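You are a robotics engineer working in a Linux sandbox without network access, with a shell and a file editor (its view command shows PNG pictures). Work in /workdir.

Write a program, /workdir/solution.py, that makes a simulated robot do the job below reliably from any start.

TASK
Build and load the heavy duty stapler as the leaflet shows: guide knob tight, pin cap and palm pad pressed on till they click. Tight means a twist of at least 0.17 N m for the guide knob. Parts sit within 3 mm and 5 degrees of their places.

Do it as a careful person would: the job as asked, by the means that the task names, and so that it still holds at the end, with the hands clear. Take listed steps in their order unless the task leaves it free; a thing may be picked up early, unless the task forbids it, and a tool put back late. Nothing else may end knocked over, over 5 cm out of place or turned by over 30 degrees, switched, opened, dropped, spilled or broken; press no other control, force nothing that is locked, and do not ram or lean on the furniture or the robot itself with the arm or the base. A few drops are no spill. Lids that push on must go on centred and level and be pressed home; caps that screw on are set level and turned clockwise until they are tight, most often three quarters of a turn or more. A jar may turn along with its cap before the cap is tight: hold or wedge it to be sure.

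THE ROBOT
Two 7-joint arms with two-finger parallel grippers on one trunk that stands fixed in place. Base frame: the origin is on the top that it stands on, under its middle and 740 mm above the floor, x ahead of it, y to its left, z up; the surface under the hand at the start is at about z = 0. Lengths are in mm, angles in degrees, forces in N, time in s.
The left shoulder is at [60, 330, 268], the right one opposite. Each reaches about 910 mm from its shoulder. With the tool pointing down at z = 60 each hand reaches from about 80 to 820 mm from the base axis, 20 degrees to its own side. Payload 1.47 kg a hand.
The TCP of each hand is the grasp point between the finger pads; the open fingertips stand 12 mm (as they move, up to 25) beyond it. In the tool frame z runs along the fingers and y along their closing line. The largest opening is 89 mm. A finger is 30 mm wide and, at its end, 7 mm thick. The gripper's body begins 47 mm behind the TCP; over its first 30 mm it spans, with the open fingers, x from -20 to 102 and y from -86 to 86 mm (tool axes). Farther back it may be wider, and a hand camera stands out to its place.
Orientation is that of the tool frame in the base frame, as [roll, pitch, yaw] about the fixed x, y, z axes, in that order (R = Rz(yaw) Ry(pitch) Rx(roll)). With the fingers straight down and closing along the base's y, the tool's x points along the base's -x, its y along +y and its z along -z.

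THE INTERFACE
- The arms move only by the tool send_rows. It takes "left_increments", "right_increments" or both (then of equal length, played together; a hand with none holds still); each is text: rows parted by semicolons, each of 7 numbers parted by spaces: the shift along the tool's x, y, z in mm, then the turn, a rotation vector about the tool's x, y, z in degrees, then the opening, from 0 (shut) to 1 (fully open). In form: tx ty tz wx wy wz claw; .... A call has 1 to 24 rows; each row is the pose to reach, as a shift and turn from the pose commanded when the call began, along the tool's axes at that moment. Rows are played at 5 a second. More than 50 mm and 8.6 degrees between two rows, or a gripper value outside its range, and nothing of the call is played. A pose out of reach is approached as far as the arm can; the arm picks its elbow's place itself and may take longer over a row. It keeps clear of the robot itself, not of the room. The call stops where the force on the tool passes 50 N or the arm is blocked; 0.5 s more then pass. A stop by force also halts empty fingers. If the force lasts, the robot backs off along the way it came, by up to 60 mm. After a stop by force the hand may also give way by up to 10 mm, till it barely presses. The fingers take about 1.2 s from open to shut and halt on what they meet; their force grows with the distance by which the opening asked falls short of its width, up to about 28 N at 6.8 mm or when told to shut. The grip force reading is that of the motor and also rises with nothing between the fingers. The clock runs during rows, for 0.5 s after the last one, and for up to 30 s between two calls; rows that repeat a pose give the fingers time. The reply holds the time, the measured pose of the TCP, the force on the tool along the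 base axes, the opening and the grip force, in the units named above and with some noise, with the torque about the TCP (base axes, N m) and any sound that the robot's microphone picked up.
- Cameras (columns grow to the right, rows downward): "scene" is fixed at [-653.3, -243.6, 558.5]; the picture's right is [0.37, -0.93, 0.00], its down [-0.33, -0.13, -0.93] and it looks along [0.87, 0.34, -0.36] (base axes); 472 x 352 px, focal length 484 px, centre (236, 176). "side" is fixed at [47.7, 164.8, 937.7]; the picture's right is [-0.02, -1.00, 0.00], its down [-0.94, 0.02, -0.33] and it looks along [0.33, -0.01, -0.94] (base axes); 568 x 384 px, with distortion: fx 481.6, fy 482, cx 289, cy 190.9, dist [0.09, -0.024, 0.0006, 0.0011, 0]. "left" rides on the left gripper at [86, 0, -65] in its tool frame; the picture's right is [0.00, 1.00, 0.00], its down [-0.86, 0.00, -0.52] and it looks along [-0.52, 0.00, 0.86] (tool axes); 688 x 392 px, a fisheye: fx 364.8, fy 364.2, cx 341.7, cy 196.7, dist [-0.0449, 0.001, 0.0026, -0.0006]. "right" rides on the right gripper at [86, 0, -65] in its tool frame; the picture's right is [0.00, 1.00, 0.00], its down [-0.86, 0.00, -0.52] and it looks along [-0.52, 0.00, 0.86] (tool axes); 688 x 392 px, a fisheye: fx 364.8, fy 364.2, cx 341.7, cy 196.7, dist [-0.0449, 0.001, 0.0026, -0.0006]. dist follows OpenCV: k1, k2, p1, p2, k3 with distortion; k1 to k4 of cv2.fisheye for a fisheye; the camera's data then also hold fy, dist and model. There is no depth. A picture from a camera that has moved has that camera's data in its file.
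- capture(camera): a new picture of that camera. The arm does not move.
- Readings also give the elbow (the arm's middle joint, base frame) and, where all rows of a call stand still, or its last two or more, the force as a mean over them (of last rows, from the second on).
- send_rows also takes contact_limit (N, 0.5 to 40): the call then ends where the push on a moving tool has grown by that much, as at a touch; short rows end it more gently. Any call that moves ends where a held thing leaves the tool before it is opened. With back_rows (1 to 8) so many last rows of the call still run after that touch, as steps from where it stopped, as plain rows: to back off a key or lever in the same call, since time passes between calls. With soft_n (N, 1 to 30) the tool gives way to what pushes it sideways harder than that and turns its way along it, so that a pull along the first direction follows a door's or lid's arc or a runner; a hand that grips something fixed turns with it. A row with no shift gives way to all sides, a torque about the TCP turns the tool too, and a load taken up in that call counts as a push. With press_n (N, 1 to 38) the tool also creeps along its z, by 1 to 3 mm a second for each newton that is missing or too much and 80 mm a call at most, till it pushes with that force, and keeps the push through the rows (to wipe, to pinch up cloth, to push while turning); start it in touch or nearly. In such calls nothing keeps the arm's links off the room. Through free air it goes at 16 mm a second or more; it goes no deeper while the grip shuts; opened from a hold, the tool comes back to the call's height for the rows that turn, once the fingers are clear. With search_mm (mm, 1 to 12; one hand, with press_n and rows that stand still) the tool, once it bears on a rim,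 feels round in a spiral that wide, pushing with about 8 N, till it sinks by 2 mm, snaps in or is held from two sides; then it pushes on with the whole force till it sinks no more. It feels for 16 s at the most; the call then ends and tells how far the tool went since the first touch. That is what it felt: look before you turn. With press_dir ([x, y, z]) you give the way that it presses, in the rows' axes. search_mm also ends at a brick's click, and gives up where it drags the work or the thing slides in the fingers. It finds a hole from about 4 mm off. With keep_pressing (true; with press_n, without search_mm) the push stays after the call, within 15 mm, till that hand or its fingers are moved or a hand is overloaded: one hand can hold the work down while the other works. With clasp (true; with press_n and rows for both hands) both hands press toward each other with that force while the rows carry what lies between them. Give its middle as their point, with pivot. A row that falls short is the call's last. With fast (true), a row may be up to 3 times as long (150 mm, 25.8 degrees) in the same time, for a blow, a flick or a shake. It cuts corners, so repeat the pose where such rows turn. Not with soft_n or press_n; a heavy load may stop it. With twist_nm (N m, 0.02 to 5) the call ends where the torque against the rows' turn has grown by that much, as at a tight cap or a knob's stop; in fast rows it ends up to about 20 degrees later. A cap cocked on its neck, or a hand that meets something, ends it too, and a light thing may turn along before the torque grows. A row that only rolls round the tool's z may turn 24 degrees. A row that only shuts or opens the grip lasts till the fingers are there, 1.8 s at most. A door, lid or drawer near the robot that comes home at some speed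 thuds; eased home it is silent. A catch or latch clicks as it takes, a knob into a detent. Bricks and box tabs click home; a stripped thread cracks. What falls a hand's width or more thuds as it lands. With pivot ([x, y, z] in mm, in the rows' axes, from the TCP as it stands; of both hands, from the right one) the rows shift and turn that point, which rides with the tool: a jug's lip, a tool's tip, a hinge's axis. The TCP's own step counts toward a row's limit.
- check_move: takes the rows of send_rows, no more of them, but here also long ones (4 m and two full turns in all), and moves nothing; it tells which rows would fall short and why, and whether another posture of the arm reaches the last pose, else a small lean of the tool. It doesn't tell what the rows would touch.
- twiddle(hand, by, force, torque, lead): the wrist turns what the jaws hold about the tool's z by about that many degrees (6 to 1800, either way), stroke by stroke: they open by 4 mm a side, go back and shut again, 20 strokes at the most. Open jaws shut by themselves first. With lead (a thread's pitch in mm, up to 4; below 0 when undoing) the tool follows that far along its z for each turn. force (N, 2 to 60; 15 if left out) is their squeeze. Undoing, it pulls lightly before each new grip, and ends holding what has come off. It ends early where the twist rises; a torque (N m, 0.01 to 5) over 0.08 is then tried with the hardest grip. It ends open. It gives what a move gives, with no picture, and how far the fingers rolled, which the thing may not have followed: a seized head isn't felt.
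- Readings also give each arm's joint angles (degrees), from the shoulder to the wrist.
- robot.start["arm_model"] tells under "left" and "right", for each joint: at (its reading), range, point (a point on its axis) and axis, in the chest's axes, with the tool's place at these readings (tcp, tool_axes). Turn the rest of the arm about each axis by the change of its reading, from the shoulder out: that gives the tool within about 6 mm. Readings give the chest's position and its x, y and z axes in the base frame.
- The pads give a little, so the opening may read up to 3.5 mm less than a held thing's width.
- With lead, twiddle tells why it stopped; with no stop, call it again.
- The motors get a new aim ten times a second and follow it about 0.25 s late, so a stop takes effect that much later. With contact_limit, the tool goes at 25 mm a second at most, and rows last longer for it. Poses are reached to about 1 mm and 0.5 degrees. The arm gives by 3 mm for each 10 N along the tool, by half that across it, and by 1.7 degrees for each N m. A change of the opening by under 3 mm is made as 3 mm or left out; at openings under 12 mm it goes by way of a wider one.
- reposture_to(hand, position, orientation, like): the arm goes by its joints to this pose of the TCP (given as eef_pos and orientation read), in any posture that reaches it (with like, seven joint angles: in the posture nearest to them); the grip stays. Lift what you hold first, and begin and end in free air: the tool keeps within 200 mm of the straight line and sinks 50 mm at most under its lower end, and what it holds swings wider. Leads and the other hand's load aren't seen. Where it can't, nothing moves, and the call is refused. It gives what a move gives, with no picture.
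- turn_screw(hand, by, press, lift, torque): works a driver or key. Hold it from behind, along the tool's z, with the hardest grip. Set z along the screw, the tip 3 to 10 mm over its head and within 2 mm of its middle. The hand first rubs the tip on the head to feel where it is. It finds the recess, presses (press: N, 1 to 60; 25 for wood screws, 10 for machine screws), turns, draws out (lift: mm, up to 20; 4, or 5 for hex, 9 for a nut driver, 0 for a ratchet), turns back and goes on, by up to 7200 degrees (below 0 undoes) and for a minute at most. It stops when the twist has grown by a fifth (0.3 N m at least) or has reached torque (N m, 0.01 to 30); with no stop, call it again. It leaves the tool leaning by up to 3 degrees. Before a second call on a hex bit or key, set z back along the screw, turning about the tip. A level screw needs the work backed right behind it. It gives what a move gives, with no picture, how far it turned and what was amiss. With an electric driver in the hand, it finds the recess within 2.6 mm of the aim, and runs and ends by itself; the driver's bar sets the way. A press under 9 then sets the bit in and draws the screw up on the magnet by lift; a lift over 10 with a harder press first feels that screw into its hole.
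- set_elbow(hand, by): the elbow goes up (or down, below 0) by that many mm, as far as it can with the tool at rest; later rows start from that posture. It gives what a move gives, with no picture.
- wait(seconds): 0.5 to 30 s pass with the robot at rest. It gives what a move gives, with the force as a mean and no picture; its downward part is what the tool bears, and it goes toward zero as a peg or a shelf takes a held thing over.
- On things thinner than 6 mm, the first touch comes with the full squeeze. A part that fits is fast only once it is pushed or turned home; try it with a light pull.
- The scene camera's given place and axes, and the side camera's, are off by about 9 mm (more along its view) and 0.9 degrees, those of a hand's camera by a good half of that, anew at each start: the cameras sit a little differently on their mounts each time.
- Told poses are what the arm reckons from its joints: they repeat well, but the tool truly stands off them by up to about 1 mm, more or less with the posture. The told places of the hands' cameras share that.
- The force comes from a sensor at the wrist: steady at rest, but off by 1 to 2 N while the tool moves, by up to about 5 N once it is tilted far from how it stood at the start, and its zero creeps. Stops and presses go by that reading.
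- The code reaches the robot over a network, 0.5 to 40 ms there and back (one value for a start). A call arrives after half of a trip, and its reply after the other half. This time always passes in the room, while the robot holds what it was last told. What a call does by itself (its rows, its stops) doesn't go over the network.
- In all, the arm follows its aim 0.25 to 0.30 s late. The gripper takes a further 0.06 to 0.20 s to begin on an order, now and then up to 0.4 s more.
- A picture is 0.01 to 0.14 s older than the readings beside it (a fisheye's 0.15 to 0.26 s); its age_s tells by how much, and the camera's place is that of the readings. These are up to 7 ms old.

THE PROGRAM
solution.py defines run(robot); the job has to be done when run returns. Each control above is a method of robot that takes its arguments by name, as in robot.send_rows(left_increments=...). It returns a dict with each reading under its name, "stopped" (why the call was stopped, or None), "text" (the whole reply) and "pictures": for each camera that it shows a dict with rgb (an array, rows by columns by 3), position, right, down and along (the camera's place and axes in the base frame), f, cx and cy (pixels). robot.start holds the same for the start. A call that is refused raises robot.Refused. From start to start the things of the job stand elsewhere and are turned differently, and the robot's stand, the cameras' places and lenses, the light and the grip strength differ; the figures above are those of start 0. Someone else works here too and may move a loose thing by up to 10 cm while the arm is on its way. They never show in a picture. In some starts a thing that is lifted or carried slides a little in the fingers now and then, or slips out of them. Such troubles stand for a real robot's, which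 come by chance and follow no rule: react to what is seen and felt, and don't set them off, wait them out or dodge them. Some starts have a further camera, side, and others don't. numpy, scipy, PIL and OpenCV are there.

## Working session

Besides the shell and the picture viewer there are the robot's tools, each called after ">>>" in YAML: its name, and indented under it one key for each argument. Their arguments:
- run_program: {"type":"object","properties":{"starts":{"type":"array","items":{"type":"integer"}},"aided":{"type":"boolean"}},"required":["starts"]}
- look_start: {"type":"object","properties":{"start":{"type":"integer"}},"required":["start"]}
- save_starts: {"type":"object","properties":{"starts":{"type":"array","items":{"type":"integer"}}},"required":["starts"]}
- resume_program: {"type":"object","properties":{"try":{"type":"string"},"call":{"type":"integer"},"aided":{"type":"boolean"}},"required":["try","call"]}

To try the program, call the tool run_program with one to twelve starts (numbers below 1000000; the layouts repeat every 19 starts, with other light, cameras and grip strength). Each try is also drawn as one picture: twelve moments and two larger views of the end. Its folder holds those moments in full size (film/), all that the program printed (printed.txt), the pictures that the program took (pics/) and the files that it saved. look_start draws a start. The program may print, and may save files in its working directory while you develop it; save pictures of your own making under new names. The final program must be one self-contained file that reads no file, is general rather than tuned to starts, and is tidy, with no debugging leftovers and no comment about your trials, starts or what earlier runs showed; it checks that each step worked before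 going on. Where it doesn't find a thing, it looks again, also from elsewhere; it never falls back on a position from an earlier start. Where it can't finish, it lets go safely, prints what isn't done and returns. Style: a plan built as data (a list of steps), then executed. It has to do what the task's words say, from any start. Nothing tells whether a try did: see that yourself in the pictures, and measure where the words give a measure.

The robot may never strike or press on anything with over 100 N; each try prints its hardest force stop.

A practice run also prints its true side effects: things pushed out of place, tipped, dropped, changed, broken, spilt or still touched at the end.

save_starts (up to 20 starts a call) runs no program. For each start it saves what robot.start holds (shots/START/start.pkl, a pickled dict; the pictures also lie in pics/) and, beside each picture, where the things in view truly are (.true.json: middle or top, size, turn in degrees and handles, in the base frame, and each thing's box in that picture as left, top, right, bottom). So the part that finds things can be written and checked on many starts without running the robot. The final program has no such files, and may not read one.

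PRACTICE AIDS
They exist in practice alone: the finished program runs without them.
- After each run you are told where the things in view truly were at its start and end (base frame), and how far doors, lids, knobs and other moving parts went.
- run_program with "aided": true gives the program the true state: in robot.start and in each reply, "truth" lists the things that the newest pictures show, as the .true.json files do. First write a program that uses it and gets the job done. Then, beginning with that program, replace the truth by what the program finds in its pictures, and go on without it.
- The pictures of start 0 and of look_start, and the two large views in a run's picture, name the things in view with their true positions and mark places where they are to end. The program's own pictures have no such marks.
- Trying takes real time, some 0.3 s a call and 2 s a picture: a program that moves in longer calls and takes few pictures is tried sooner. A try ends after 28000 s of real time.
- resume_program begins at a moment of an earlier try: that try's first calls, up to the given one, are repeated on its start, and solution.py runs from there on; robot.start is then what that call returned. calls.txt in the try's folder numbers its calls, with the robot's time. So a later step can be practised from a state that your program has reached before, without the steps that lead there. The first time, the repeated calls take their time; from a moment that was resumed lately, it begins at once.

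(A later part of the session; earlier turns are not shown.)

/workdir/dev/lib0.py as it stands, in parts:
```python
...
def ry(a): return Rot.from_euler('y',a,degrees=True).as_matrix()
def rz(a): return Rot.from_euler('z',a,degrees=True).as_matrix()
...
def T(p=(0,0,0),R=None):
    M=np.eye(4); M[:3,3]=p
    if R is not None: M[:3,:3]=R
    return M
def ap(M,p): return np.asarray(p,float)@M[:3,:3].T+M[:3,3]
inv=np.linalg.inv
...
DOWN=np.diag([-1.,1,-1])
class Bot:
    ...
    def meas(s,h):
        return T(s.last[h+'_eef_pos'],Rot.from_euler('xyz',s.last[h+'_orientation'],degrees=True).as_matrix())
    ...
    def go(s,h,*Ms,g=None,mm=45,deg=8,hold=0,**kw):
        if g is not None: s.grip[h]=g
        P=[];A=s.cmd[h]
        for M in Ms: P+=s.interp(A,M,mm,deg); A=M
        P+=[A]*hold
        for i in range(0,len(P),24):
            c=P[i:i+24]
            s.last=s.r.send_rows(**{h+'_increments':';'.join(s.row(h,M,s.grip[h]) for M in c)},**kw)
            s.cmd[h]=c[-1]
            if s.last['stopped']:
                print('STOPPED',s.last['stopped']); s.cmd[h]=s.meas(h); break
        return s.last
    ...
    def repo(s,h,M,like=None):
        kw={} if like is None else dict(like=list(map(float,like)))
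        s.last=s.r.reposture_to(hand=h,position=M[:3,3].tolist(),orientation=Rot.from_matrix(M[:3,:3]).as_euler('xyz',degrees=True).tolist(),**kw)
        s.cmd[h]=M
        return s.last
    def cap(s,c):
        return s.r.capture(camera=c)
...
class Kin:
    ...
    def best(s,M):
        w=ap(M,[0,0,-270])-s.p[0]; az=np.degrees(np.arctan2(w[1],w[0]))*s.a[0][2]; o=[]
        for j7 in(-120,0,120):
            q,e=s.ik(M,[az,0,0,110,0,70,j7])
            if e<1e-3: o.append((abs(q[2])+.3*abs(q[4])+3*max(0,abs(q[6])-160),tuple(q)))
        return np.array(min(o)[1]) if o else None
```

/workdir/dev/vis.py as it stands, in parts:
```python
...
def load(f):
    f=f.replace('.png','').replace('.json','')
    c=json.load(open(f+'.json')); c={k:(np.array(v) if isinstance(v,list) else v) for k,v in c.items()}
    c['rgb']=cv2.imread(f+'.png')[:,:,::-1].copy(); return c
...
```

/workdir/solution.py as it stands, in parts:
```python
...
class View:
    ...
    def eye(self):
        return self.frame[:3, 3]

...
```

```bash
cd /workdir && cat dev/vis.py dev/tools.py dev/e4.py && ls runs runs/007_start1 | head -40 && head -40 dev/lay.txt
```

```text
import json,glob,numpy as np,cv2,sys
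sys.path.insert(0,'/workdir/dev')
from lib0 import *
def load(f):
    f=f.replace('.png','').replace('.json','')
    c=json.load(open(f+'.json')); c={k:(np.array(v) if isinstance(v,list) else v) for k,v in c.items()}
    c['rgb']=cv2.imread(f+'.png')[:,:,::-1].copy(); return c
def project(c,P):
    q=(np.asarray(P,float)-c['position'])@np.array([c['right'],c['down'],c['along']]).T
    r=np.hypot(q[...,0],q[...,1])+1e-9; th=np.arctan2(r,q[...,2]); k=c['dist']; t2=th*th
    d=th*(1+t2*(k[0]+t2*(k[1]+t2*(k[2]+t2*k[3]))))/r
    return np.stack([c['cx']+c['f']*d*q[...,0],c['cy']+c['fy']*d*q[...,1]],-1)
def plane(c,o,ex,ey,w,h,s):
    u,v=np.meshgrid((np.arange(int(w*s))+.5)/s-w/2,(np.arange(int(h*s))+.5)/s-h/2)
    p=project(c,o+u[...,None]*ex+v[...,None]*ey).astype(np.float32)-.5
    return cv2.remap(c['rgb'],p[...,0],p[...,1],cv2.INTER_CUBIC)
def save(f,im,gain=1): cv2.imwrite('/workdir/pics/'+f,np.clip(im[:,:,::-1].astype(float)*gain,0,255).astype(np.uint8))
def montage(ims,n,labels=None):
    ims=[np.ascontiguousarray(i).copy() for i in ims]
    if labels is not None:
        for i,l in zip(ims,labels): cv2.putText(i,str(l),(4,16),0,.5,(255,255,0),1)
    while len(ims)%n: ims.append(ims[0]*0)
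    return np.vstack([np.hstack(ims[i:i+n]) for i in range(0,len(ims),n)])
def ortho(c,F,axis,val,ur,vr,s=6,gam=.75):
    """rectify onto plane axis=val of frame F. axis z: u=y, v=x(down); axis x: u=y, v=z(up); axis y: u=x, v=z(up)"""
    u=np.arange(ur[0],ur[1],1/s); v=np.arange(vr[0],vr[1],1/s)
    if axis!='z': v=v[::-1]
    U,V=np.meshgrid(u,v); W=U*0+val
    P=np.stack({'z':(V,U,W),'x':(W,U,V),'y':(U,W,V)}[axis],-1)
    cs=c if isinstance(c,list) else [c]; ims=[]
    for c in cs:
        p=project(c,ap(F,P)).astype(np.float32); ims.append(cv2.remap(c['rgb'],p[...,0],p[...,1],cv2.INTER_CUBIC))
    im=(255*(np.mean(ims,0)/255)**gam).astype(np.uint8)
    for a in range(int(np.ceil(ur[0]/5))*5,int(ur[1]),5):
        for b in range(int(np.ceil(vr[0]/5))*5,int(vr[1]),5):
            i=np.argmin(abs(u-a)); j=np.argmin(abs(v-b)); big=a%10==0 and b%10==0
            cv2.circle(im,(int(i),int(j)),int(big),(0,255,0),-1)
    for a in range(int(np.ceil(ur[0]/10))*10,int(ur[1]),10): cv2.putText(im,str(a),(int(np.argmin(abs(u-a)))-10,11),0,.38,(255,0,0),1)
    for b in range(int(np.ceil(vr[0]/10))*10,int(vr[1]),10): cv2.putText(im,str(b),(0,int(np.argmin(abs(v-b)))+4),0,.38,(255,0,0),1)
    return im
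def pack(*rows):
    R=[]
    for r in rows:
        h=max(i.shape[0] for i in r); R.append(np.hstack([np.pad(i,((0,h-i.shape[0]+3),(0,3),(0,0))) for i in r]))
    w=max(i.shape[1] for i in R); return np.vstack([np.pad(i,((0,0),(0,w-i.shape[1]),(0,0))) for i in R])
import sys; sys.path.insert(0,'/workdir'); sys.path.insert(0,'/workdir/dev')
import pickle,glob,time,re
import sol
from sol import *
from vis import save,montage,pack,load
np.set_printoptions(suppress=True,precision=2,linewidth=170)
def calviews(run):
    """views with bundle-adjusted poses"""
    C=pickle.load(open(f'/workdir/dev/cal_{run}_left.pkl','rb'))
    log=[l for l in pickle.load(open(glob.glob(f'/workdir/runs/{run}*/log.pkl')[0],'rb')) if l.get('cam','left')=='left']
    V=[]
    for c,l in zip(C,log):
        tool=pose(l['left_eef_pos'],Rotation.from_euler('xyz',l['left_orientation'],degrees=True).as_matrix())
        V.append(View(Camera(c,tool),c['rgb'],tool,l['left_gripper_width']))
    return V
def overlay(v,items,size=240,half=None,gam=.8,centre=None):
    sh,P=items[0][:2]; px=v.project(apply(P,sh.corners)); c=(px.min(0)+px.max(0))/2 if centre is None else np.array(centre); h=half or (px.max(0)-px.min(0)).max()*.6+6
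    s=size/2/h; im=cv2.warpAffine(v.rgb,np.array([[s,0,size/2-s*c[0]],[0,s,size/2-s*c[1]]]),(size,size),flags=cv2.INTER_CUBIC)
    im=(255*(im/255)**gam).astype(np.uint8)
    for k,(sh,P) in enumerate(items):
        p=sh.outline(apply(inv(P),v.eye))[0]
        for u in ((v.project(apply(P,p))-c)*s+size/2).round().astype(int):
            if 0<=u.min() and u.max()<size-1: im[u[1]:u[1]+1+(size>300),u[0]:u[0]+1+(size>300)]=[(0,255,0),(255,0,255),(0,255,255)][min(k,2)]
    return im
def parfit(make,p0,cases,spreads=(3,2,1.5,1.2,1.2,1.2),leeway=(5,5,5,10,10,10),prior=2.):
    """cases: list of [pose,views,blockers]; fits shape parameters (dict) and the poses"""
    from scipy.spatial import cKDTree
    names=list(p0); p=np.array([p0[n] for n in names],float); n=len(p); ps=p.copy(); P0=[c[0] for c in cases]
    for sp in spreads:
        S=make(**dict(zip(names,p))); D=[make(**dict(zip(names,p+.02*e))) for e in np.eye(n)]
        N=n+6*len(cases); pr=np.r_[np.full(n,prior),np.tile(3/np.square(leeway),len(cases))]; A=np.diag(pr)
        b=pr*np.r_[ps-p,np.concatenate([step_between(c[0],q) for c,q in zip(cases,P0)])]; res=[]
        for k,(P,V,Bl) in enumerate(cases):
            for v in V:
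                Q=v.tool@P if Bl=='tool' else P
                if Bl=='tool': v.blockers=[]
                m=v.match_edges(S,Q,() if Bl=='tool' else Bl,sp)
                if not m: continue
                J=np.zeros((len(m.points),N)); J[:,n+6*k:n+6*k+6]=m.jacobian(Q[:3,3])@np.kron(np.eye(2),v.tool[:3,:3] if Bl=='tool' else np.eye(3))
                for i,d in enumerate(D):
                    q=apply(Q,d.outline(apply(inv(Q),v.eye))[0]); ds,j=cKDTree(q).query(m.points)
                    J[:,i]=dot(q[j]-m.points,m.rates)/.02*(ds<.06)
                W=J.T*m.weights(sp); A+=W@J; b+=W@m.offsets; res+=list(m.offsets[m.strengths>.3])
        x=np.linalg.solve(A,b); p+=x[:n]
        for k,c in enumerate(cases): c[0]=nudged(c[0],x[n+6*k:n+6*k+6])
    sd=np.sqrt(np.diag(inv(A)))[:n]
    print(' '.join('%s=%.2f(%.2f)'%t for t in zip(names,p,sd)),'med|r| %.2f'%np.median(np.abs(res)))
    return make(**dict(zip(names,p)))
def desc(P): return '%s yaw %.2f tilt %.2f'%(P[:3,3].round(2),heading(P[:3,0]),angle(P[:3,2],Z))
def run(robot):
    b=Bot(robot); K={h:Kin(robot.start,h) for h in('left','right')}
    log=[]; truth={}
    def jump(h,M):
        q=K[h].best(M)
        if q is None: print('noik'); return False
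        try: r=b.repo(h,M,q)
        except robot.Refused as e: print('refused',e); return False
        return True
    def eye(p,az,el):
        R=rz(az)@ry(el)@DOWN
        return T(np.asarray(p)-R@CAM[:3,3],R)
    def cap(h,tag):
        b.last=r=robot.wait(seconds=.5); p=b.cap(h)
        for t in p['truth']: truth[(t['name'],tuple(t['centre']))]=t
        log.append(dict(tag=tag,hand=h,pic=p['pictures'][h],tool=b.meas(h),width=r[h+'_gripper_width'],truth=p['truth']))
    W=T(R=rz(-135))
    jump('right',T([200,-200,420],rz(0)@DOWN))
    for p,az,el in [((-620,60,330),-135,20),((-560,230,330),-135,25),((-420,130,330),-135,15),((-200,130,330),-135,28),((-340,230,330),-225,12),((-540,200,330),-225,15),((-440,40,330),-300,15),((-250,130,330),-315,10)]:
        if jump('left',eye(ap(W,p),az,el)): cap('left','survey')
    for t in list(truth.values()):
        if t['name'] in('anvil','paper guide','return spring','guide knob','copper staple strip','sprung pusher','pin cap'):
            c=np.array(t['centre']); az=-225 if ap(inv(W),c)[1]>170 else -135
            for k,(o,el) in enumerate([((80,-60,140),0),((15,0,160),15),((80,60,140),0)]):
                M=eye(c+rz(az)@DOWN@np.array([o[0],o[1],-o[2]]),az,el)
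                if k==0: jump('left',T([0,0,90])@M)
                b.go('left',M); cap('left',(t['name'],t['centre']))
            b.go('left',T([0,0,90])@M)
    pickle.dump(log,open('log.pkl','wb'))
runs:
002_start0
003_start0
005_start19
006_start19
007_start1
007_start10
007_start12
007_start2
007_start7
007_start8

runs/007_start1:
calls.txt
film
film.png
log.pkl
pics
printed.txt
solution.py
== start 0 [410.1, 482.5, 340.6] [-180.0, 0.0, -180.0] [390.4, 35.3, 353.6] [180.0, 0.0, -180.0] [0.0, 0.1, 267.9] {'scene': (352, 472, 3), 'right': (392, 688, 3), 'left': (392, 688, 3), 'side': (384, 568, 3)}
  anvil                [396.0, 464.0, 5.0] [36.0, 26.0, 10.0] -57.0 0 [0.0, 10.0] | rel [-279. -184.] 74.0 
  copper staple strip  [505.0, 416.0, 16.0] [13.0, 45.0, 20.0] -33.0 15 [0.0, 31.0] | rel [-314.  -70.] 98.0 
  copper staple strip  [516.0, 354.0, 18.0] [13.0, 45.0, 20.0] -135.0 0 [8.0, 28.0] | rel [-274.  -21.] -4.0 
  guide knob           [453.0, 162.0, 20.0] [25.0, 25.0, 24.0] 78.0 0 [8.0, 32.0] | rel [-88.  57.] -151.0 
  hinge pin            [383.0, 333.0, 24.0] [18.0, 18.0, 71.0] -45.0 90 [14.0, 34.0] | rel [-171. -108.] 86.0 
  long parts board     [223.0, 32.0, 13.0] [130.0, 280.0, 26.0] -135.0 0 [0.0, 26.0] | rel [161. -31.] -4.0 
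  palm pad             [432.0, 296.0, 16.0] [38.0, 38.0, 16.0] 84.0 0 [8.0, 24.0] | rel [-176.  -47.] -145.0 
  paper guide          [557.0, 270.0, 23.0] [80.0, 28.0, 24.0] -135.0 0 [11.0, 35.0] | rel [-238.   65.] -4.0 
  pin cap              [424.0, 222.0, 16.0] [20.0, 20.0, 16.0] -135.0 0 [8.0, 24.0] | rel [-114.   -4.] -4.0 
  return spring        [537.0, 162.0, 9.0] [19.0, 19.0, 36.0] -134.0 90 [-4.0, 21.0] | rel [-143.  121.] -3.0 
  small parts board    [460.0, 297.0, 13.0] [210.0, 230.0, 25.0] -135.0 0 [0.0, 25.0] | rel [-195.  -26.] -4.0 
  sprung pusher        [506.0, 280.0, 19.0] [13.0, 72.0, 21.0] 144.0 0 [8.0, 29.0] | rel [-212.   20.] -85.0 
  staple magazine      [243.0, 51.0, 30.0] [22.0, 270.0, 32.0] -135.0 0 [14.0, 46.0] | rel [133. -28.] -4.0 
  stapler base         [352.0, 133.0, 42.0] [72.0, 280.0, 84.0] -131.0 0 [0.0, 84.0] | rel [0. 0.] 0.0 
  stapler leaflet      [550.0, -52.0, 133.0] [420.0, 193.0, 265.0] -134.0 0 [0.0, 265.0] | rel [ 10. 271.] -3.0 
  stapler lever        [196.0, 9.0, 48.0] [33.0, 276.0, 63.0] -135.0 0 [17.0, 80.0] | rel [196. -36.] -4.0 
== start 1 [441.1, 478.2, 328.5] [-179.9, 0.0, -180.0] [458.3, 64.6, 250.5] [180.0, 0.0, 180.0] [0.1, -0.1, 267.9] {'scene': (352, 472, 3), 'right': (392, 688, 3), 'left': (392, 688, 3), 'side': (384, 568, 3)}
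  anvil                [511.0, 464.0, 5.0] [36.0, 26.0, 10.0] -98.0 0 [0.0, 10.0] | rel [-359. -130.] 40.0 
  copper staple strip  [480.0, 391.0, 18.0] [13.0, 45.0, 20.0] -65.0 0 [8.0, 28.0] | rel [-287.  -96.] 73.0 
  copper staple strip  [562.0, 368.0, 6.0] [13.0, 45.0, 20.0] -147.0 90 [0.0, 13.0] | rel [-333.  -25.] -9.0 
  guide knob           [495.0, 341.0, 20.0] [25.0, 25.0, 24.0] 111.0 0 [8.0, 32.0] | rel [-265.  -49.] -111.0 
  hinge pin            [383.0, 333.0, 24.0] [18.0, 18.0, 71.0] -45.0 90 [14.0, 34.0] | rel [-176. -118.] 93.0 
  long parts board     [223.0, 32.0, 13.0] [130.0, 280.0, 26.0] -135.0 0 [0.0, 26.0] | rel [144.  -2.] 3.0 
  palm pad             [386.0, 263.0, 16.0] [38.0, 38.0, 16.0] -135.0 0 [8.0, 24.0] | rel [-132.  -64.] 3.0 
  paper guide          [590.0, 289.0, 20.0] [80.0, 28.0, 24.0] -10.0 15 [0.0, 41.0] | rel [-301.   53.] 128.0 
  pin cap              [448.0, 239.0, 16.0] [20.0, 20.0, 16.0] -108.0 0 [8.0, 24.0] | rel [-162.   -5.] 30.0 
  return spring        [537.0, 239.0, 26.0] [19.0, 19.0, 36.0] -167.0 0 [8.0, 44.0] | rel [-228.   55.] -29.0 
  small parts board    [460.0, 297.0, 13.0] [210.0, 230.0, 25.0] -135.0 0 [0.0, 25.0] | rel [-210.  -40.] 3.0 
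  sprung pusher        [457.0, 176.0, 18.0] [13.0, 72.0, 21.0] 165.0 2 [7.0, 30.0] | rel [-126.   48.] -57.0 
  staple magazine      [243.0, 51.0, 30.0] [22.0, 270.0, 32.0] -135.0 0 [14.0, 46.0] | rel [116.  -2.] 3.0 
  stapler base         [331.0, 127.0, 42.0] [72.0, 280.0, 84.0] -138.0 0 [0.0, 84.0] | rel [0. 0.] 0.0 
  stapler leaflet      [505.0, -81.0, 133.0] [420.0, 193.0, 265.0] -139.0 0 [0.0, 265.0] | rel [ 10. 271.] -1.0 
  stapler lever        [196.0, 9.0, 48.0] [33.0, 276.0, 63.0] -135.0 0 [17.0, 80.0] | rel [179.  -3.] 3.0 
== start 2 [357.2, 531.3, 336.3] [-180.0, 0.0, 179.9] [463.3, 9.7, 329.2] [-179.9, 0.1, -180.0] [0.1, 0.0, 268.0] {'scene': (352, 472, 3), 'right': (392, 688, 3), 'left': (392, 688, 3), 'side': (384, 568, 3)}
  anvil                [424.0, 430.0, 12.0] [36.0, 26.0, 10.0] 124.0 21 [0.0, 24.0] | rel [-290. -130.] -106.0 
  copper staple strip  [482.0, 320.0, 18.0] [13.0, 45.0, 20.0] -135.0 0 [8.0, 28.0] | rel [-243.  -15.] -5.0 
  copper staple strip  [556.0, 343.0, 18.0] [13.0, 45.0, 20.0] -43.0 0 [8.0, 28.0] | rel [-309.   27.] 87.0 
  guide knob           [437.0, 153.0, 11.0] [25.0, 25.0, 24.0] 172.0 68 [-9.0, 31.0] | rel [-86.  58.] -58.0 
  hinge pin            [383.0, 333.0, 24.0] [18.0, 18.0, 71.0] -45.0 90 [14.0, 34.0] | rel [-190.  -99.] 85.0 
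```

View /workdir/start0/pics/000_side.png

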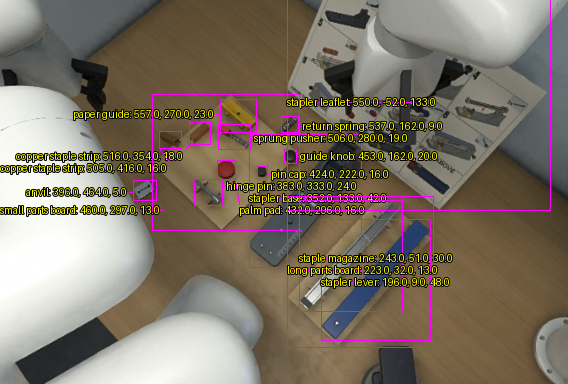

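```bash
cd /workdir && awk '/== start 5 /,/== start 6 /' dev/lay.txt | cut -c1-130; awk '/== start 16 /,/== start 17 /' dev/lay.txt | cut -c1-130; ls pics | head -80; python3 -c "
import pickle
L=pickle.load(open('runs/007_start1/log.pkl','rb'))
print(L[2]['truth'][:3]); print([t for t in L[2]['truth'] if 'base' in t['name']])"
```

```text
== start 5 [372.8, 405.6, 343.8] [-180.0, 0.0, -179.9] [462.7, 7.1, 358.0] [180.0, 0.0, 180.0] [0.1, 0.1, 267.9] {'scene': (352, 4
  anvil                [457.0, 515.0, 5.0] [36.0, 26.0, 10.0] -110.0 0 [0.0, 10.0] | rel [-328. -223.] 30.0 
  copper staple strip  [482.0, 320.0, 18.0] [13.0, 45.0, 20.0] -135.0 0 [8.0, 28.0] | rel [-222.  -58.] 5.0 
  copper staple strip  [503.0, 383.0, 18.0] [13.0, 45.0, 20.0] 124.0 0 [8.0, 28.0] | rel [-279.  -93.] -96.0 
  guide knob           [467.0, 180.0, 20.0] [25.0, 25.0, 24.0] -135.0 0 [8.0, 32.0] | rel [-121.   40.] 5.0 
  hinge pin            [383.0, 333.0, 24.0] [18.0, 18.0, 71.0] -45.0 90 [14.0, 34.0] | rel [-155. -131.] 95.0 
  long parts board     [223.0, 32.0, 13.0] [130.0, 280.0, 26.0] -135.0 0 [0.0, 26.0] | rel [161.  -4.] 5.0 
  palm pad             [377.0, 243.0, 16.0] [38.0, 38.0, 16.0] 109.0 0 [8.0, 24.0] | rel [-92. -66.] -111.0 
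  paper guide          [557.0, 270.0, 23.0] [80.0, 28.0, 24.0] -135.0 0 [11.0, 35.0] | rel [-247.   29.] 5.0 
  pin cap              [424.0, 222.0, 16.0] [20.0, 20.0, 16.0] -135.0 0 [8.0, 24.0] | rel [-115.  -20.] 5.0 
  return spring        [530.0, 318.0, 26.0] [19.0, 19.0, 36.0] -67.0 0 [8.0, 44.0] | rel [-258.  -25.] 73.0 
  small parts board    [460.0, 297.0, 13.0] [210.0, 230.0, 25.0] -135.0 0 [0.0, 25.0] | rel [-190.  -54.] 5.0 
  sprung pusher        [445.0, 283.0, 19.0] [13.0, 72.0, 21.0] -135.0 0 [8.0, 29.0] | rel [-170.  -53.] 5.0 
  staple magazine      [243.0, 51.0, 30.0] [22.0, 270.0, 32.0] -135.0 0 [14.0, 46.0] | rel [134.  -5.] 5.0 
  stapler base         [349.0, 133.0, 42.0] [72.0, 280.0, 84.0] -140.0 0 [0.0, 84.0] | rel [0. 0.] 0.0 
  stapler leaflet      [507.0, -84.0, 133.0] [420.0, 193.0, 265.0] -132.0 0 [0.0, 265.0] | rel [ 18. 268.] 8.0 
  stapler lever        [196.0, 9.0, 48.0] [33.0, 276.0, 63.0] -135.0 0 [17.0, 80.0] | rel [197.  -3.] 5.0 
== start 6 [430.0, 479.0, 281.1] [-180.0, 0.0, 179.9] [498.7, 31.8, 305.5] [-180.0, 0.0, 180.0] [-0.1, -0.1, 268.1] {'scene': (352
== start 16 [423.0, 487.6, 256.8] [180.0, 0.0, 180.0] [462.4, 25.5, 263.0] [180.0, 0.0, 180.0] [-0.0, -0.0, 267.9] {'scene': (352,
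  anvil                [458.0, 500.0, 5.0] [36.0, 26.0, 10.0] -26.0 0 [0.0, 10.0] | rel [-358. -158.] 106.0 
  copper staple strip  [466.0, 275.0, 18.0] [13.0, 45.0, 20.0] 155.0 0 [8.0, 28.0] | rel [-196.   -2.] -73.0 
  copper staple strip  [526.0, 292.0, 18.0] [13.0, 45.0, 20.0] -37.0 0 [8.0, 28.0] | rel [-249.   31.] 95.0 
  guide knob           [467.0, 160.0, 20.0] [25.0, 25.0, 24.0] -131.0 0 [8.0, 32.0] | rel [-111.   76.] 1.0 
  hinge pin            [372.0, 306.0, 24.0] [18.0, 18.0, 71.0] -41.0 90 [14.0, 34.0] | rel [-156.  -92.] 91.0 
  long parts board     [223.0, 32.0, 13.0] [130.0, 280.0, 26.0] -135.0 0 [0.0, 26.0] | rel [147. -20.] -3.0 
  palm pad             [380.0, 237.0, 16.0] [38.0, 38.0, 16.0] -131.0 0 [8.0, 24.0] | rel [-110.  -40.] 1.0 
  paper guide          [550.0, 257.0, 23.0] [80.0, 28.0, 24.0] -131.0 0 [11.0, 35.0] | rel [-239.   73.] 1.0 
  pin cap              [422.0, 199.0, 16.0] [20.0, 20.0, 16.0] -131.0 0 [8.0, 24.0] | rel [-110.   16.] 1.0 
  return spring        [437.0, 319.0, 26.0] [19.0, 19.0, 36.0] 57.0 0 [8.0, 44.0] | rel [-210.  -53.] -171.0 
  small parts board    [451.0, 276.0, 13.0] [210.0, 230.0, 25.0] -131.0 0 [0.0, 25.0] | rel [-187.  -14.] 1.0 
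  sprung pusher        [469.0, 376.0, 19.0] [13.0, 72.0, 21.0] 149.0 0 [8.0, 29.0] | rel [-273.  -67.] -79.0 
  staple magazine      [243.0, 51.0, 30.0] [22.0, 270.0, 32.0] -135.0 0 [14.0, 46.0] | rel [119. -18.] -3.0 
  stapler base         [336.0, 128.0, 42.0] [72.0, 280.0, 84.0] -132.0 0 [0.0, 84.0] | rel [0. 0.] 0.0 
  stapler leaflet      [542.0, -44.0, 133.0] [420.0, 193.0, 265.0] -135.0 0 [0.0, 265.0] | rel [-10. 268.] -3.0 
  stapler lever        [196.0, 9.0, 48.0] [33.0, 276.0, 63.0] -135.0 0 [17.0, 80.0] | rel [182. -24.] -3.0 
== start 17 [426.7, 477.7, 270.2] [-180.0, 0.0, 180.0] [387.1, 59.7, 351.2] [180.0, 0.0, -179.9] [-0.1, -0.0, 268.1] {'scene': (35
leaf0.png
leaf1.png
leaf2.png
leafall.png
m.png
m2.png
[{'name': 'stapler base', 'centre': [331.0, 127.0, 42.0], 'size': [72.0, 280.0, 84.0], 'yaw': -138.0, 'tilt': 0, 'foot_top_z': [0.0, 84.0]}, {'name': 'anvil', 'centre': [511.0, 464.0, 5.0], 'size': [36.0, 26.0, 10.0], 'yaw': -98.0, 'tilt': 0, 'foot_top_z': [0.0, 10.0]}, {'name': 'paper guide', 'centre': [590.0, 289.0, 20.0], 'size': [80.0, 28.0, 24.0], 'yaw': -10.0, 'tilt': 15, 'foot_top_z': [0.0, 41.0]}]
[{'name': 'stapler base', 'centre': [331.0, 127.0, 42.0], 'size': [72.0, 280.0, 84.0], 'yaw': -138.0, 'tilt': 0, 'foot_top_z': [0.0, 84.0]}]
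```

View /workdir/pics/leafall.png

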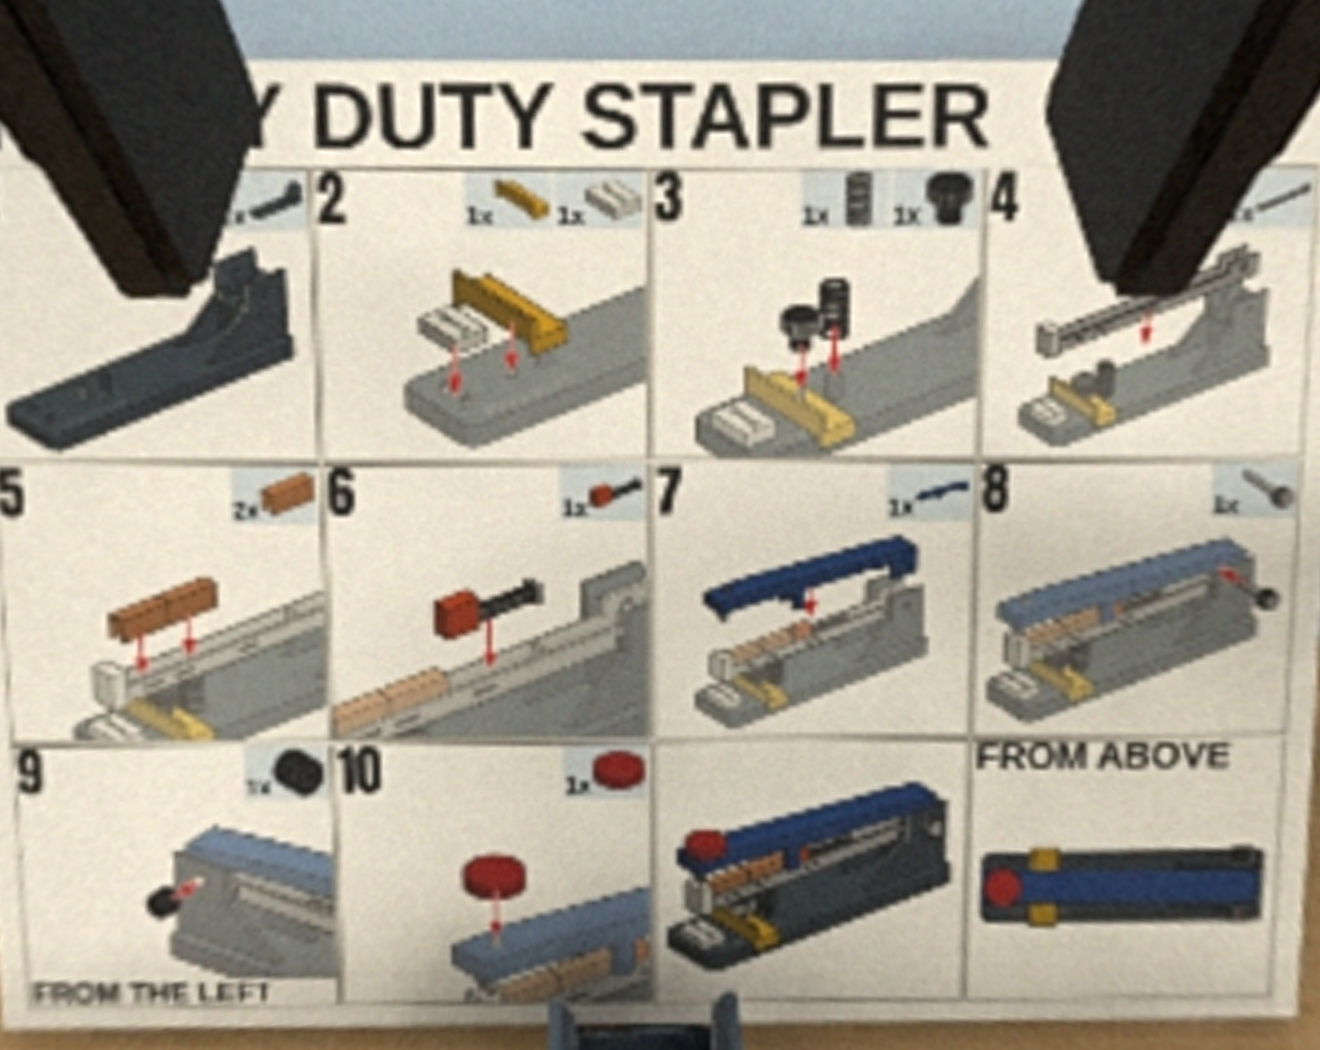

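```bash
cd /workdir && cat > dev/x0.py <<'EOF'

np.set_printoptions(suppress=True,precision=2,linewidth=170)
def reach(w): return np.sqrt(55**2-(w/2-9)**2)-30
class Ex(Bot):
    def __init__(s,robot):
        super().__init__(robot)
        st=robot.start if 'arm_model' in robot.start else pickle.load(open('/workdir/shots/5/start.pkl','rb'))
        s.K={h:Kin(st,h) for h in('left','right')}; s.F=np.eye(4); s.log=[]
    def jump(s,h,M):
        q=s.K[h].best(M); assert q is not None
        s.repo(h,M,q)
    def say(s,tag,h='left'):
        r=s.last; f=r.get(h+'_mean force',r[h+'_ft_force'])
        extra=[l for l in r['text'].split('\n') if not l.startswith(('left','right','chest','time'))]
        print(tag,'t%.0f'%r['time_s'],ap(inv(s.F),r[h+'_eef_pos']),'f',np.array(f)@s.F[:3,:3],'tq',np.array(r[h+'_torque'])@s.F[:3,:3],'w',r[h+'_gripper_width'],r[h+'_gripper_force'],'|'.join(extra)[:260])
    def truth(s,*names,h='left'):
        p=s.cap(h); s.log.append(dict(tag=names,hand=h,pic=p['pictures'][h],tool=s.meas(h),width=s.last[h+'_gripper_width'],truth=p.get('truth')))
        pickle.dump(s.log,open('log.pkl','wb'))
        for t in p.get('truth',[]):
            if any(n in t['name'] for n in names): print('   ',t['name'],ap(inv(s.F),t['centre']).round(1),'yaw',t['yaw'],'tilt',t['tilt'],{k:v for k,v in t.items() if k not in('name','centre','yaw','tilt','size','foot_top_z')})
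    def pick(s,c,az,w,tipz,el=0,safe=170):
        R=rz(az)@ry(el)@DOWN; G=T(np.array([c[0],c[1],tipz])-R[:,2]*reach(w),R)
        s.jump('left',T([0,0,safe-G[2,3]])@G)
        s.go('left',T([0,0,30])@G,G,g=min(1,(w+14)/89)); s.go('left',G,g=0); s.say('grip')
        s.go('left',T([0,0,25])@G,mm=10); s.go('left',T([0,0,safe-G[2,3]])@G,hold=3); s.say('lifted')
        return G
    def place(s,G,w,name,above=14,safe=170,limit=4,release=True):
        s.jump('left',T([0,0,safe-G[2,3]])@G)
        s.go('left',T([0,0,above])@G,hold=3); s.say('hover'); s.truth(name)
        s.go('left',T([0,0,-2])@G,mm=2,contact_limit=limit); s.say('down (aim z %.1f)'%G[2,3])
        if release: s.release(w,name,safe)
    def release(s,w,name,safe=170):
        s.go('left',s.cmd['left'],g=(w+6)/89); s.go('left',T([0,0,40])@s.cmd['left']); s.truth(name,'base')
        s.go('left',T([0,0,safe-s.cmd['left'][2,3]])@s.cmd['left'])
EOF
cat > dev/x1.py <<'EOF'
def run(robot):
    b=Ex(robot); B=b.F=T([349,133,0],rz(-140))
    b.jump('right',T([200,-200,420],rz(0)@DOWN))
    P=T([457,515,5],rz(-110)); G=b.pick(P[:3,3],-110,26,1.5)
    b.place(B@T([0,-124,23])@inv(P)@G,26,'anvil')
    P=T([557,270,23],rz(-135)); G=b.pick(P[:3,3],-135,28,18)
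    b.place(B@T([0,-78,24])@inv(P)@G,28,'paper',above=20)
    P=T([467,180,20],rz(-135)); G=b.pick(P[:3,3],-135,25,18)
    b.place(B@T([0,-78,36])@inv(P)@G,25,'knob',release=False)
    b.truth('knob')
    b.last=robot.twiddle(hand='left',by=720,lead=1.0,torque=0.22); print(b.last['text']); b.cmd['left']=b.meas('left')
    b.truth('knob','base','paper')
EOF
cat dev/lib0.py dev/x0.py dev/x1.py > solution.py
```

```text
(no output)
```

>>> run_program:
  starts: [5]
  aided: true

```text
start 5: the program ran to its end; ended at 89 s after 39 calls; force stops 0; side effects: none; picture: runs/008_start5/film.png
truly, at the start (base frame, mm): stapler base middle [349.0, 133.0, 42.0], turned -140.0 degrees; anvil middle [457.0, 515.0, 5.0], turned -110.0 degrees; paper guide middle [557.0, 270.0, 23.0], turned -135.0 degrees; return spring middle [530.0, 318.0, 26.0], turned -67.0 degrees; staple magazine middle [243.0, 51.0, 30.0], turned -135.0 degrees; copper staple strip middle [503.0, 383.0, 18.0], turned 124.0 degrees; copper staple strip middle [482.0, 320.0, 18.0], turned -135.0 degrees; sprung pusher middle [445.0, 283.0, 19.0], turned -135.0 degrees; stapler lever middle [196.0, 9.0, 48.0], turned -135.0 degrees; hinge pin middle [383.0, 333.0, 24.0], turned -45.0 degrees; guide knob middle [467.0, 180.0, 20.0], turned -135.0 degrees; pin cap middle [424.0, 222.0, 16.0], turned -135.0 degrees; palm pad middle [377.0, 243.0, 16.0], turned 109.0 degrees; stapler leaflet middle [507.0, -84.0, 133.0], turned -132.0 degrees; small parts board middle [460.0, 297.0, 13.0], turned -135.0 degrees; long parts board middle [223.0, 32.0, 13.0], turned -135.0 degrees
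truly, at the end (base frame, mm): stapler base middle [349.0, 133.0, 42.0], turned -140.0 degrees; anvil middle [269.0, 228.0, 23.0], turned -140.0 degrees; paper guide middle [298.0, 193.0, 23.0], turned -139.0 degrees; return spring middle [530.0, 318.0, 26.0], turned -67.0 degrees; staple magazine middle [243.0, 51.0, 30.0], turned -135.0 degrees; copper staple strip middle [503.0, 383.0, 18.0], turned 124.0 degrees; copper staple strip middle [482.0, 320.0, 18.0], turned -135.0 degrees; sprung pusher middle [445.0, 283.0, 19.0], turned -135.0 degrees; stapler lever middle [196.0, 9.0, 48.0], turned -135.0 degrees; hinge pin middle [383.0, 333.0, 24.0], turned -45.0 degrees; guide knob middle [298.0, 192.0, 39.0], turned -140.0 degrees; pin cap middle [424.0, 222.0, 16.0], turned -135.0 degrees; palm pad middle [377.0, 243.0, 16.0], turned 109.0 degrees; long parts board middle [223.0, 32.0, 13.0], turned -135.0 degrees; small parts board middle [460.0, 297.0, 13.0], turned -135.0 degrees; stapler leaflet middle [507.0, -84.0, 133.0], turned -132.0 degrees
] w 28.1 28.2 
hover t30 [  0.41 -78.54  64.  ] f [-0.12  0.4  -0.32] tq [-0.01  0.01  0.01] w 28.1 27.4 
    paper guide [ -0.9 -78.9  43. ] yaw -140.0 tilt 0 {}
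STOPPED stopped in row 5 (left hand): the force on the tool changed by as much as was asked; the commanded pose now lies on the row's line, as far along as the tool got
down (aim z 43.8) t31 [  0.68 -78.37  58.5 ] f [ 0.78 -0.    0.4 ] tq [-0.06  0.02  0.01] w 28.1 27.7 stopped in row 5 (left hand): the force on the tool changed by as much as was asked; the commanded pose now lies on the row's line, as far along as the tool got
    stapler base [ 0.  0. 42.] yaw -140.0 tilt 0 {}
    paper guide [  0.5 -78.7  23. ] yaw -139.0 tilt 0 {}
grip t39 [-120.94   39.6    42.2 ] f [-0.08 -0.11 -0.11] tq [ 0.04 -0.    0.01] w 24.7 27.9 
lifted t42 [-120.57   39.42  170.5 ] f [ 0.11 -0.33  0.19] tq [ 0.02 -0.03  0.  ] w 24.7 27.5 
hover t45 [  0.26 -78.41  72.8 ] f [-0.06  0.32 -0.48] tq [-0.01  0.03  0.01] w 24.7 28.2 
    guide knob [  0.5 -78.7  50. ] yaw -140.0 tilt 0 {}
STOPPED stopped in row 6 (left hand): the force on the tool changed by as much as was asked; the commanded pose now lies on the row's line, as far along as the tool got
down (aim z 58.9) t47 [  0.3  -78.05  63.3 ] f [-0.51  0.17  0.5 ] tq [-0.02 -0.1   0.01] w 24.7 27.8 stopped in row 6 (left hand): the force on the tool changed by as much as was asked; the commanded pose now lies on the row's line, as far along as the tool got
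    guide knob [  1.1 -78.   41. ] yaw -140.0 tilt 0 {}
time_s: 88.6
left_eef_pos: [298.5, 192.6, 61.3]
left_orientation: [180.0, -0.3, -140.2]
left_ft_force: [0.3, 0.3, -0.1]
left_mean force: [0.18, 0.23, -0.02]
left_torque: [-0.06, 0.05, 0.01]
left_gripper_width: 35.9
left_gripper_force: 0.0
left_joint angles: [51.5, -19.8, -25.5, 167.2, -15.5, 31.9, -99.7]
left_elbow: [44.0, 387.1, 560.0]
right_eef_pos: [199.5, -199.7, 419.5]
right_orientation: [179.9, 0.1, -179.9]
right_ft_force: [0.1, 0.0, -0.1]
right_mean force: [-0.09, 0.11, -0.11]
right_torque: [-0.02, 0.01, 0.0]
right_gripper_width: 88.9
right_gripper_force: 0.0
right_joint angles: [44.8, -50.4, -0.7, 124.0, -0.6, 106.3, -135.9]
right_elbow: [-76.1, -466.0, 495.1]
chest position: [0.1, 0.1, 267.9]
chest axes: [[1.0, 0.0, 0.0], [0.0, 1.0, 0.0], [0.0, 0.0, 1.0]]
fingers rolled: 720.0
strokes: 5
    stapler base [ 0.  0. 42.] yaw -140.0 tilt 0 {}
    paper guide [  0.5 -78.7  23. ] yaw -139.0 tilt 0 {}
    guide knob [  1.1 -78.   39. ] yaw -140.0 tilt 0 {}
```

```bash
cd /workdir && head -14 runs/008_start5/printed.txt | cut -c1-200; tail -8 runs/008_start5/calls.txt | cut -c1-200
sed -i "s/print('STOPPED',s.last\['stopped'\]); //" dev/lib0.py
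sed -i "s/'|'.join(extra)\[:260\]/'|'.join(extra).replace('the force on the tool changed by as much as was asked; the commanded pose now lies on the row\\\\'s line, as far along as the tool got','TOUCH')[:300]/" dev/x0.py
cat > dev/x2.py <<'EOF'
def run(robot):
    b=Ex(robot); B=b.F=T([349,133,0],rz(-140))
    for k in range(8):
        b.last=robot.twiddle(hand='left',by=300,lead=1.0,torque=0.22); b.say('tw'); b.cmd['left']=b.meas('left')
        b.truth('knob','base')
        if b.last['fingers rolled']<295: break
    print(b.last.keys())
EOF
cat dev/lib0.py dev/x0.py dev/x2.py > solution.py
```

```text
grip t7 [-328.47 -223.44   26.1 ] f [0.06 0.05 0.17] tq [-0.    0.01  0.01] w 26.0 28.3 
lifted t10 [-328.48 -223.3   169.8 ] f [ 0.45 -0.07 -0.33] tq [0.02 0.04 0.  ] w 26.0 28.0 
hover t14 [  -0.56 -124.19   58.2 ] f [-0.15  0.27 -1.03] tq [0.01 0.   0.  ] w 26.0 27.9 
    anvil [   0.2 -124.2   35. ] yaw -140.0 tilt 0 {}
STOPPED stopped in row 8 (left hand): the force on the tool changed by as much as was asked; the commanded pose now lies on the row's line, as far along as the tool got
down (aim z 44.4) t16 [   0.03 -123.65   46.  ] f [-0.31 -0.52  0.7 ] tq [ 0.06 -0.1   0.01] w 26.0 27.9 stopped in row 8 (left hand): the force on the tool changed by as much as was asked; the comman
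    stapler base [ 0.  0. 42.] yaw -140.0 tilt 0 {}
    anvil [   0.9 -123.4   23. ] yaw -140.0 tilt 0 {}
grip t23 [-247.29   28.26   42.8 ] f [0.26 0.2  0.02] tq [-0.04  0.02  0.  ] w 28.1 28.1 
lifted t26 [-247.22   28.34  170.1 ] f [-0.03 -0.26 -0.05] tq [0. 0. 0.] w 28.1 28.2 
hover t30 [  0.41 -78.54  64.  ] f [-0.12  0.4  -0.32] tq [-0.01  0.01  0.01] w 28.1 27.4 
    paper guide [ -0.9 -78.9  43. ] yaw -140.0 tilt 0 {}
STOPPED stopped in row 5 (left hand): the force on the tool changed by as much as was asked; the commanded pose now lies on the row's line, as far along as the tool got
down (aim z 43.8) t31 [  0.68 -78.37  58.5 ] f [ 0.78 -0.    0.4 ] tq [-0.06  0.02  0.01] w 28.1 27.7 stopped in row 5 (left hand): the force on the tool changed by as much as was asked; the commanded
32 41.6 s send_rows
33 43.1 s reposture_to
34 44.9 s send_rows
35 44.9 s capture
36 46.7 s send_rows
37 46.7 s capture
38 88.6 s twiddle
39 88.6 s capture
```

>>> resume_program:
  try: "008_start5"
  call: 39
  aided: true

```text
start 5: the program ran to its end; ended at 254 s after 8 calls; force stops 0; side effects: none; picture: runs/009_start5/film.png
truly, at the start (base frame, mm): stapler base middle [349.0, 133.0, 42.0], turned -140.0 degrees; anvil middle [457.0, 515.0, 5.0], turned -110.0 degrees; paper guide middle [557.0, 270.0, 23.0], turned -135.0 degrees; return spring middle [530.0, 318.0, 26.0], turned -67.0 degrees; staple magazine middle [243.0, 51.0, 30.0], turned -135.0 degrees; copper staple strip middle [503.0, 383.0, 18.0], turned 124.0 degrees; copper staple strip middle [482.0, 320.0, 18.0], turned -135.0 degrees; sprung pusher middle [445.0, 283.0, 19.0], turned -135.0 degrees; stapler lever middle [196.0, 9.0, 48.0], turned -135.0 degrees; hinge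 pin middle [383.0, 333.0, 24.0], turned -45.0 degrees; guide knob middle [467.0, 180.0, 20.0], turned -135.0 degrees; pin cap middle [424.0, 222.0, 16.0], turned -135.0 degrees; palm pad middle [377.0, 243.0, 16.0], turned 109.0 degrees; stapler leaflet middle [507.0, -84.0, 133.0], turned -132.0 degrees; small parts board middle [460.0, 297.0, 13.0], turned -135.0 degrees; long parts board middle [223.0, 32.0, 13.0], turned -135.0 degrees
truly, at the end (base frame, mm): stapler base middle [349.0, 133.0, 42.0], turned -140.0 degrees; anvil middle [269.0, 228.0, 23.0], turned -140.0 degrees; paper guide middle [298.0, 193.0, 23.0], turned -141.0 degrees; return spring middle [530.0, 318.0, 26.0], turned -67.0 degrees; staple magazine middle [243.0, 51.0, 30.0], turned -135.0 degrees; copper staple strip middle [503.0, 383.0, 18.0], turned 124.0 degrees; copper staple strip middle [482.0, 320.0, 18.0], turned -135.0 degrees; sprung pusher middle [445.0, 283.0, 19.0], turned -135.0 degrees; stapler lever middle [196.0, 9.0, 48.0], turned -135.0 degrees; hinge pin middle [383.0, 333.0, 24.0], turned -45.0 degrees; guide knob middle [298.0, 193.0, 36.0], turned 97.0 degrees; pin cap middle [424.0, 222.0, 16.0], turned -135.0 degrees; palm pad middle [377.0, 243.0, 16.0], turned 109.0 degrees; long parts board middle [223.0, 32.0, 13.0], turned -135.0 degrees; small parts board middle [460.0, 297.0, 13.0], turned -135.0 degrees; stapler leaflet middle [507.0, -84.0, 133.0], turned -132.0 degrees
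tw t119 [ -0.29 -77.82  60.  ] f [-0.21 -0.65  0.43] tq [0.03 0.   0.  ] w 35.9 0.0 fingers rolled: 300.0|strokes: 5
    stapler base [ 0.  0. 42.] yaw -140.0 tilt 0 {}
    guide knob [  0.5 -78.7  38. ] yaw -128.0 tilt 0 {}
tw t161 [ -0.04 -78.29  60.2 ] f [ 0.13  0.17 -0.32] tq [-0.    0.04  0.  ] w 35.9 0.1 fingers rolled: 300.0|strokes: 5
    stapler base [ 0.  0. 42.] yaw -140.0 tilt 0 {}
    guide knob [  0.5 -78.7  37. ] yaw -108.0 tilt 0 {}
tw t217 [ -0.22 -78.67  60.  ] f [-0.    0.04  0.25] tq [0.03 0.02 0.01] w 35.9 0.0 fingers rolled: 300.0|strokes: 8
    stapler base [ 0.  0. 42.] yaw -140.0 tilt 0 {}
    guide knob [  0.5 -78.7  36. ] yaw -77.0 tilt 0 {}
tw t254 [  0.02 -77.3   59.6 ] f [-0.21  0.44 -0.44] tq [-0.01  0.01  0.  ] w 36.4 0.0 fingers rolled: 163.0|strokes: 5|stopped: the twist at the wrist rose to the torque asked for
    stapler base [ 0.  0. 42.] yaw -140.0 tilt 0 {}
    guide knob [  0.5 -78.7  36. ] yaw 97.0 tilt 0 {}
dict_keys(['stopped', 'text', 'time_s', 'left_eef_pos', 'left_orientation', 'left_ft_force', 'left_mean force', 'left_torque', 'left_gripper_width', 'left_gripper_force', 'left_joint angles', 'left_elbow', 'right_eef_pos', 'right_orientation', 'right_ft_force', 'right_mean force', 'right_torque', 'right_gripper_width', 'right_gripper_force', 'right_joint angles', 'right_elbow', 'chest position', 'chest axes', 'fingers rolled', 'strokes', 'truth', 'pictures'])
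```

```bash
cd /workdir && tail -3 runs/009_start5/calls.txt; cat > dev/x3.py <<'EOF'
def run(robot):
    b=Ex(robot); B=b.F=T([349,133,0],rz(-140))
    b.go('left',b.cmd['left'],g=0); b.go('left',b.cmd['left'],hold=3); b.say('regrip')
    for k in range(5):
        b.go('left',b.cmd['left']@T(R=rz(1.5)),hold=3); b.say('turn')
        if abs(b.last['left_torque'][2])>.3: break
    b.truth('knob','base')
    b.release(28,'knob')
    P=T([530,318,26],rz(-225)); G=b.pick(P[:3,3],-225,18,30)
    b.place(B@T([0,-50.5,36],rz(-90))@inv(P)@G,18,'spring',above=20)
    P=T([243,51,30],rz(-135)); G=b.pick(ap(P,[0,0,0]),-225,21.5,19)
    b.place(B@T([0,0,66])@inv(P)@G,21.5,'magaz',above=36)
    P=T([482,320,18],rz(-135)); G=b.pick(P[:3,3],-225,13,20)
    b.place(B@T([0,-98.3,69])@inv(P)@G,13,'strip',above=26)
    P=T([503,383,18],rz(124-180)); G=b.pick(P[:3,3],124-270,13,20)
    b.place(B@T([0,-52.3,69])@inv(P)@G,13,'strip',above=26)
    P=T([445,283,18.5],rz(-135)); G=b.pick(ap(P,[0,-20,0]),-225,13,20)
    b.place(B@T([0,7.4,69])@inv(P)@G,13,'pusher',above=26)
    P=T([196,9,48],rz(-135)); G=b.pick(ap(P,[0,0,0]),-225,33,47,safe=200)
    b.place(B@T([0,-2.5,89])@inv(P)@G,33,'lever',above=36,safe=200)
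EOF
cat dev/lib0.py dev/x0.py dev/x3.py > solution.py
```

```text
45 217.1 s capture
46 254.3 s twiddle
47 254.3 s capture
```

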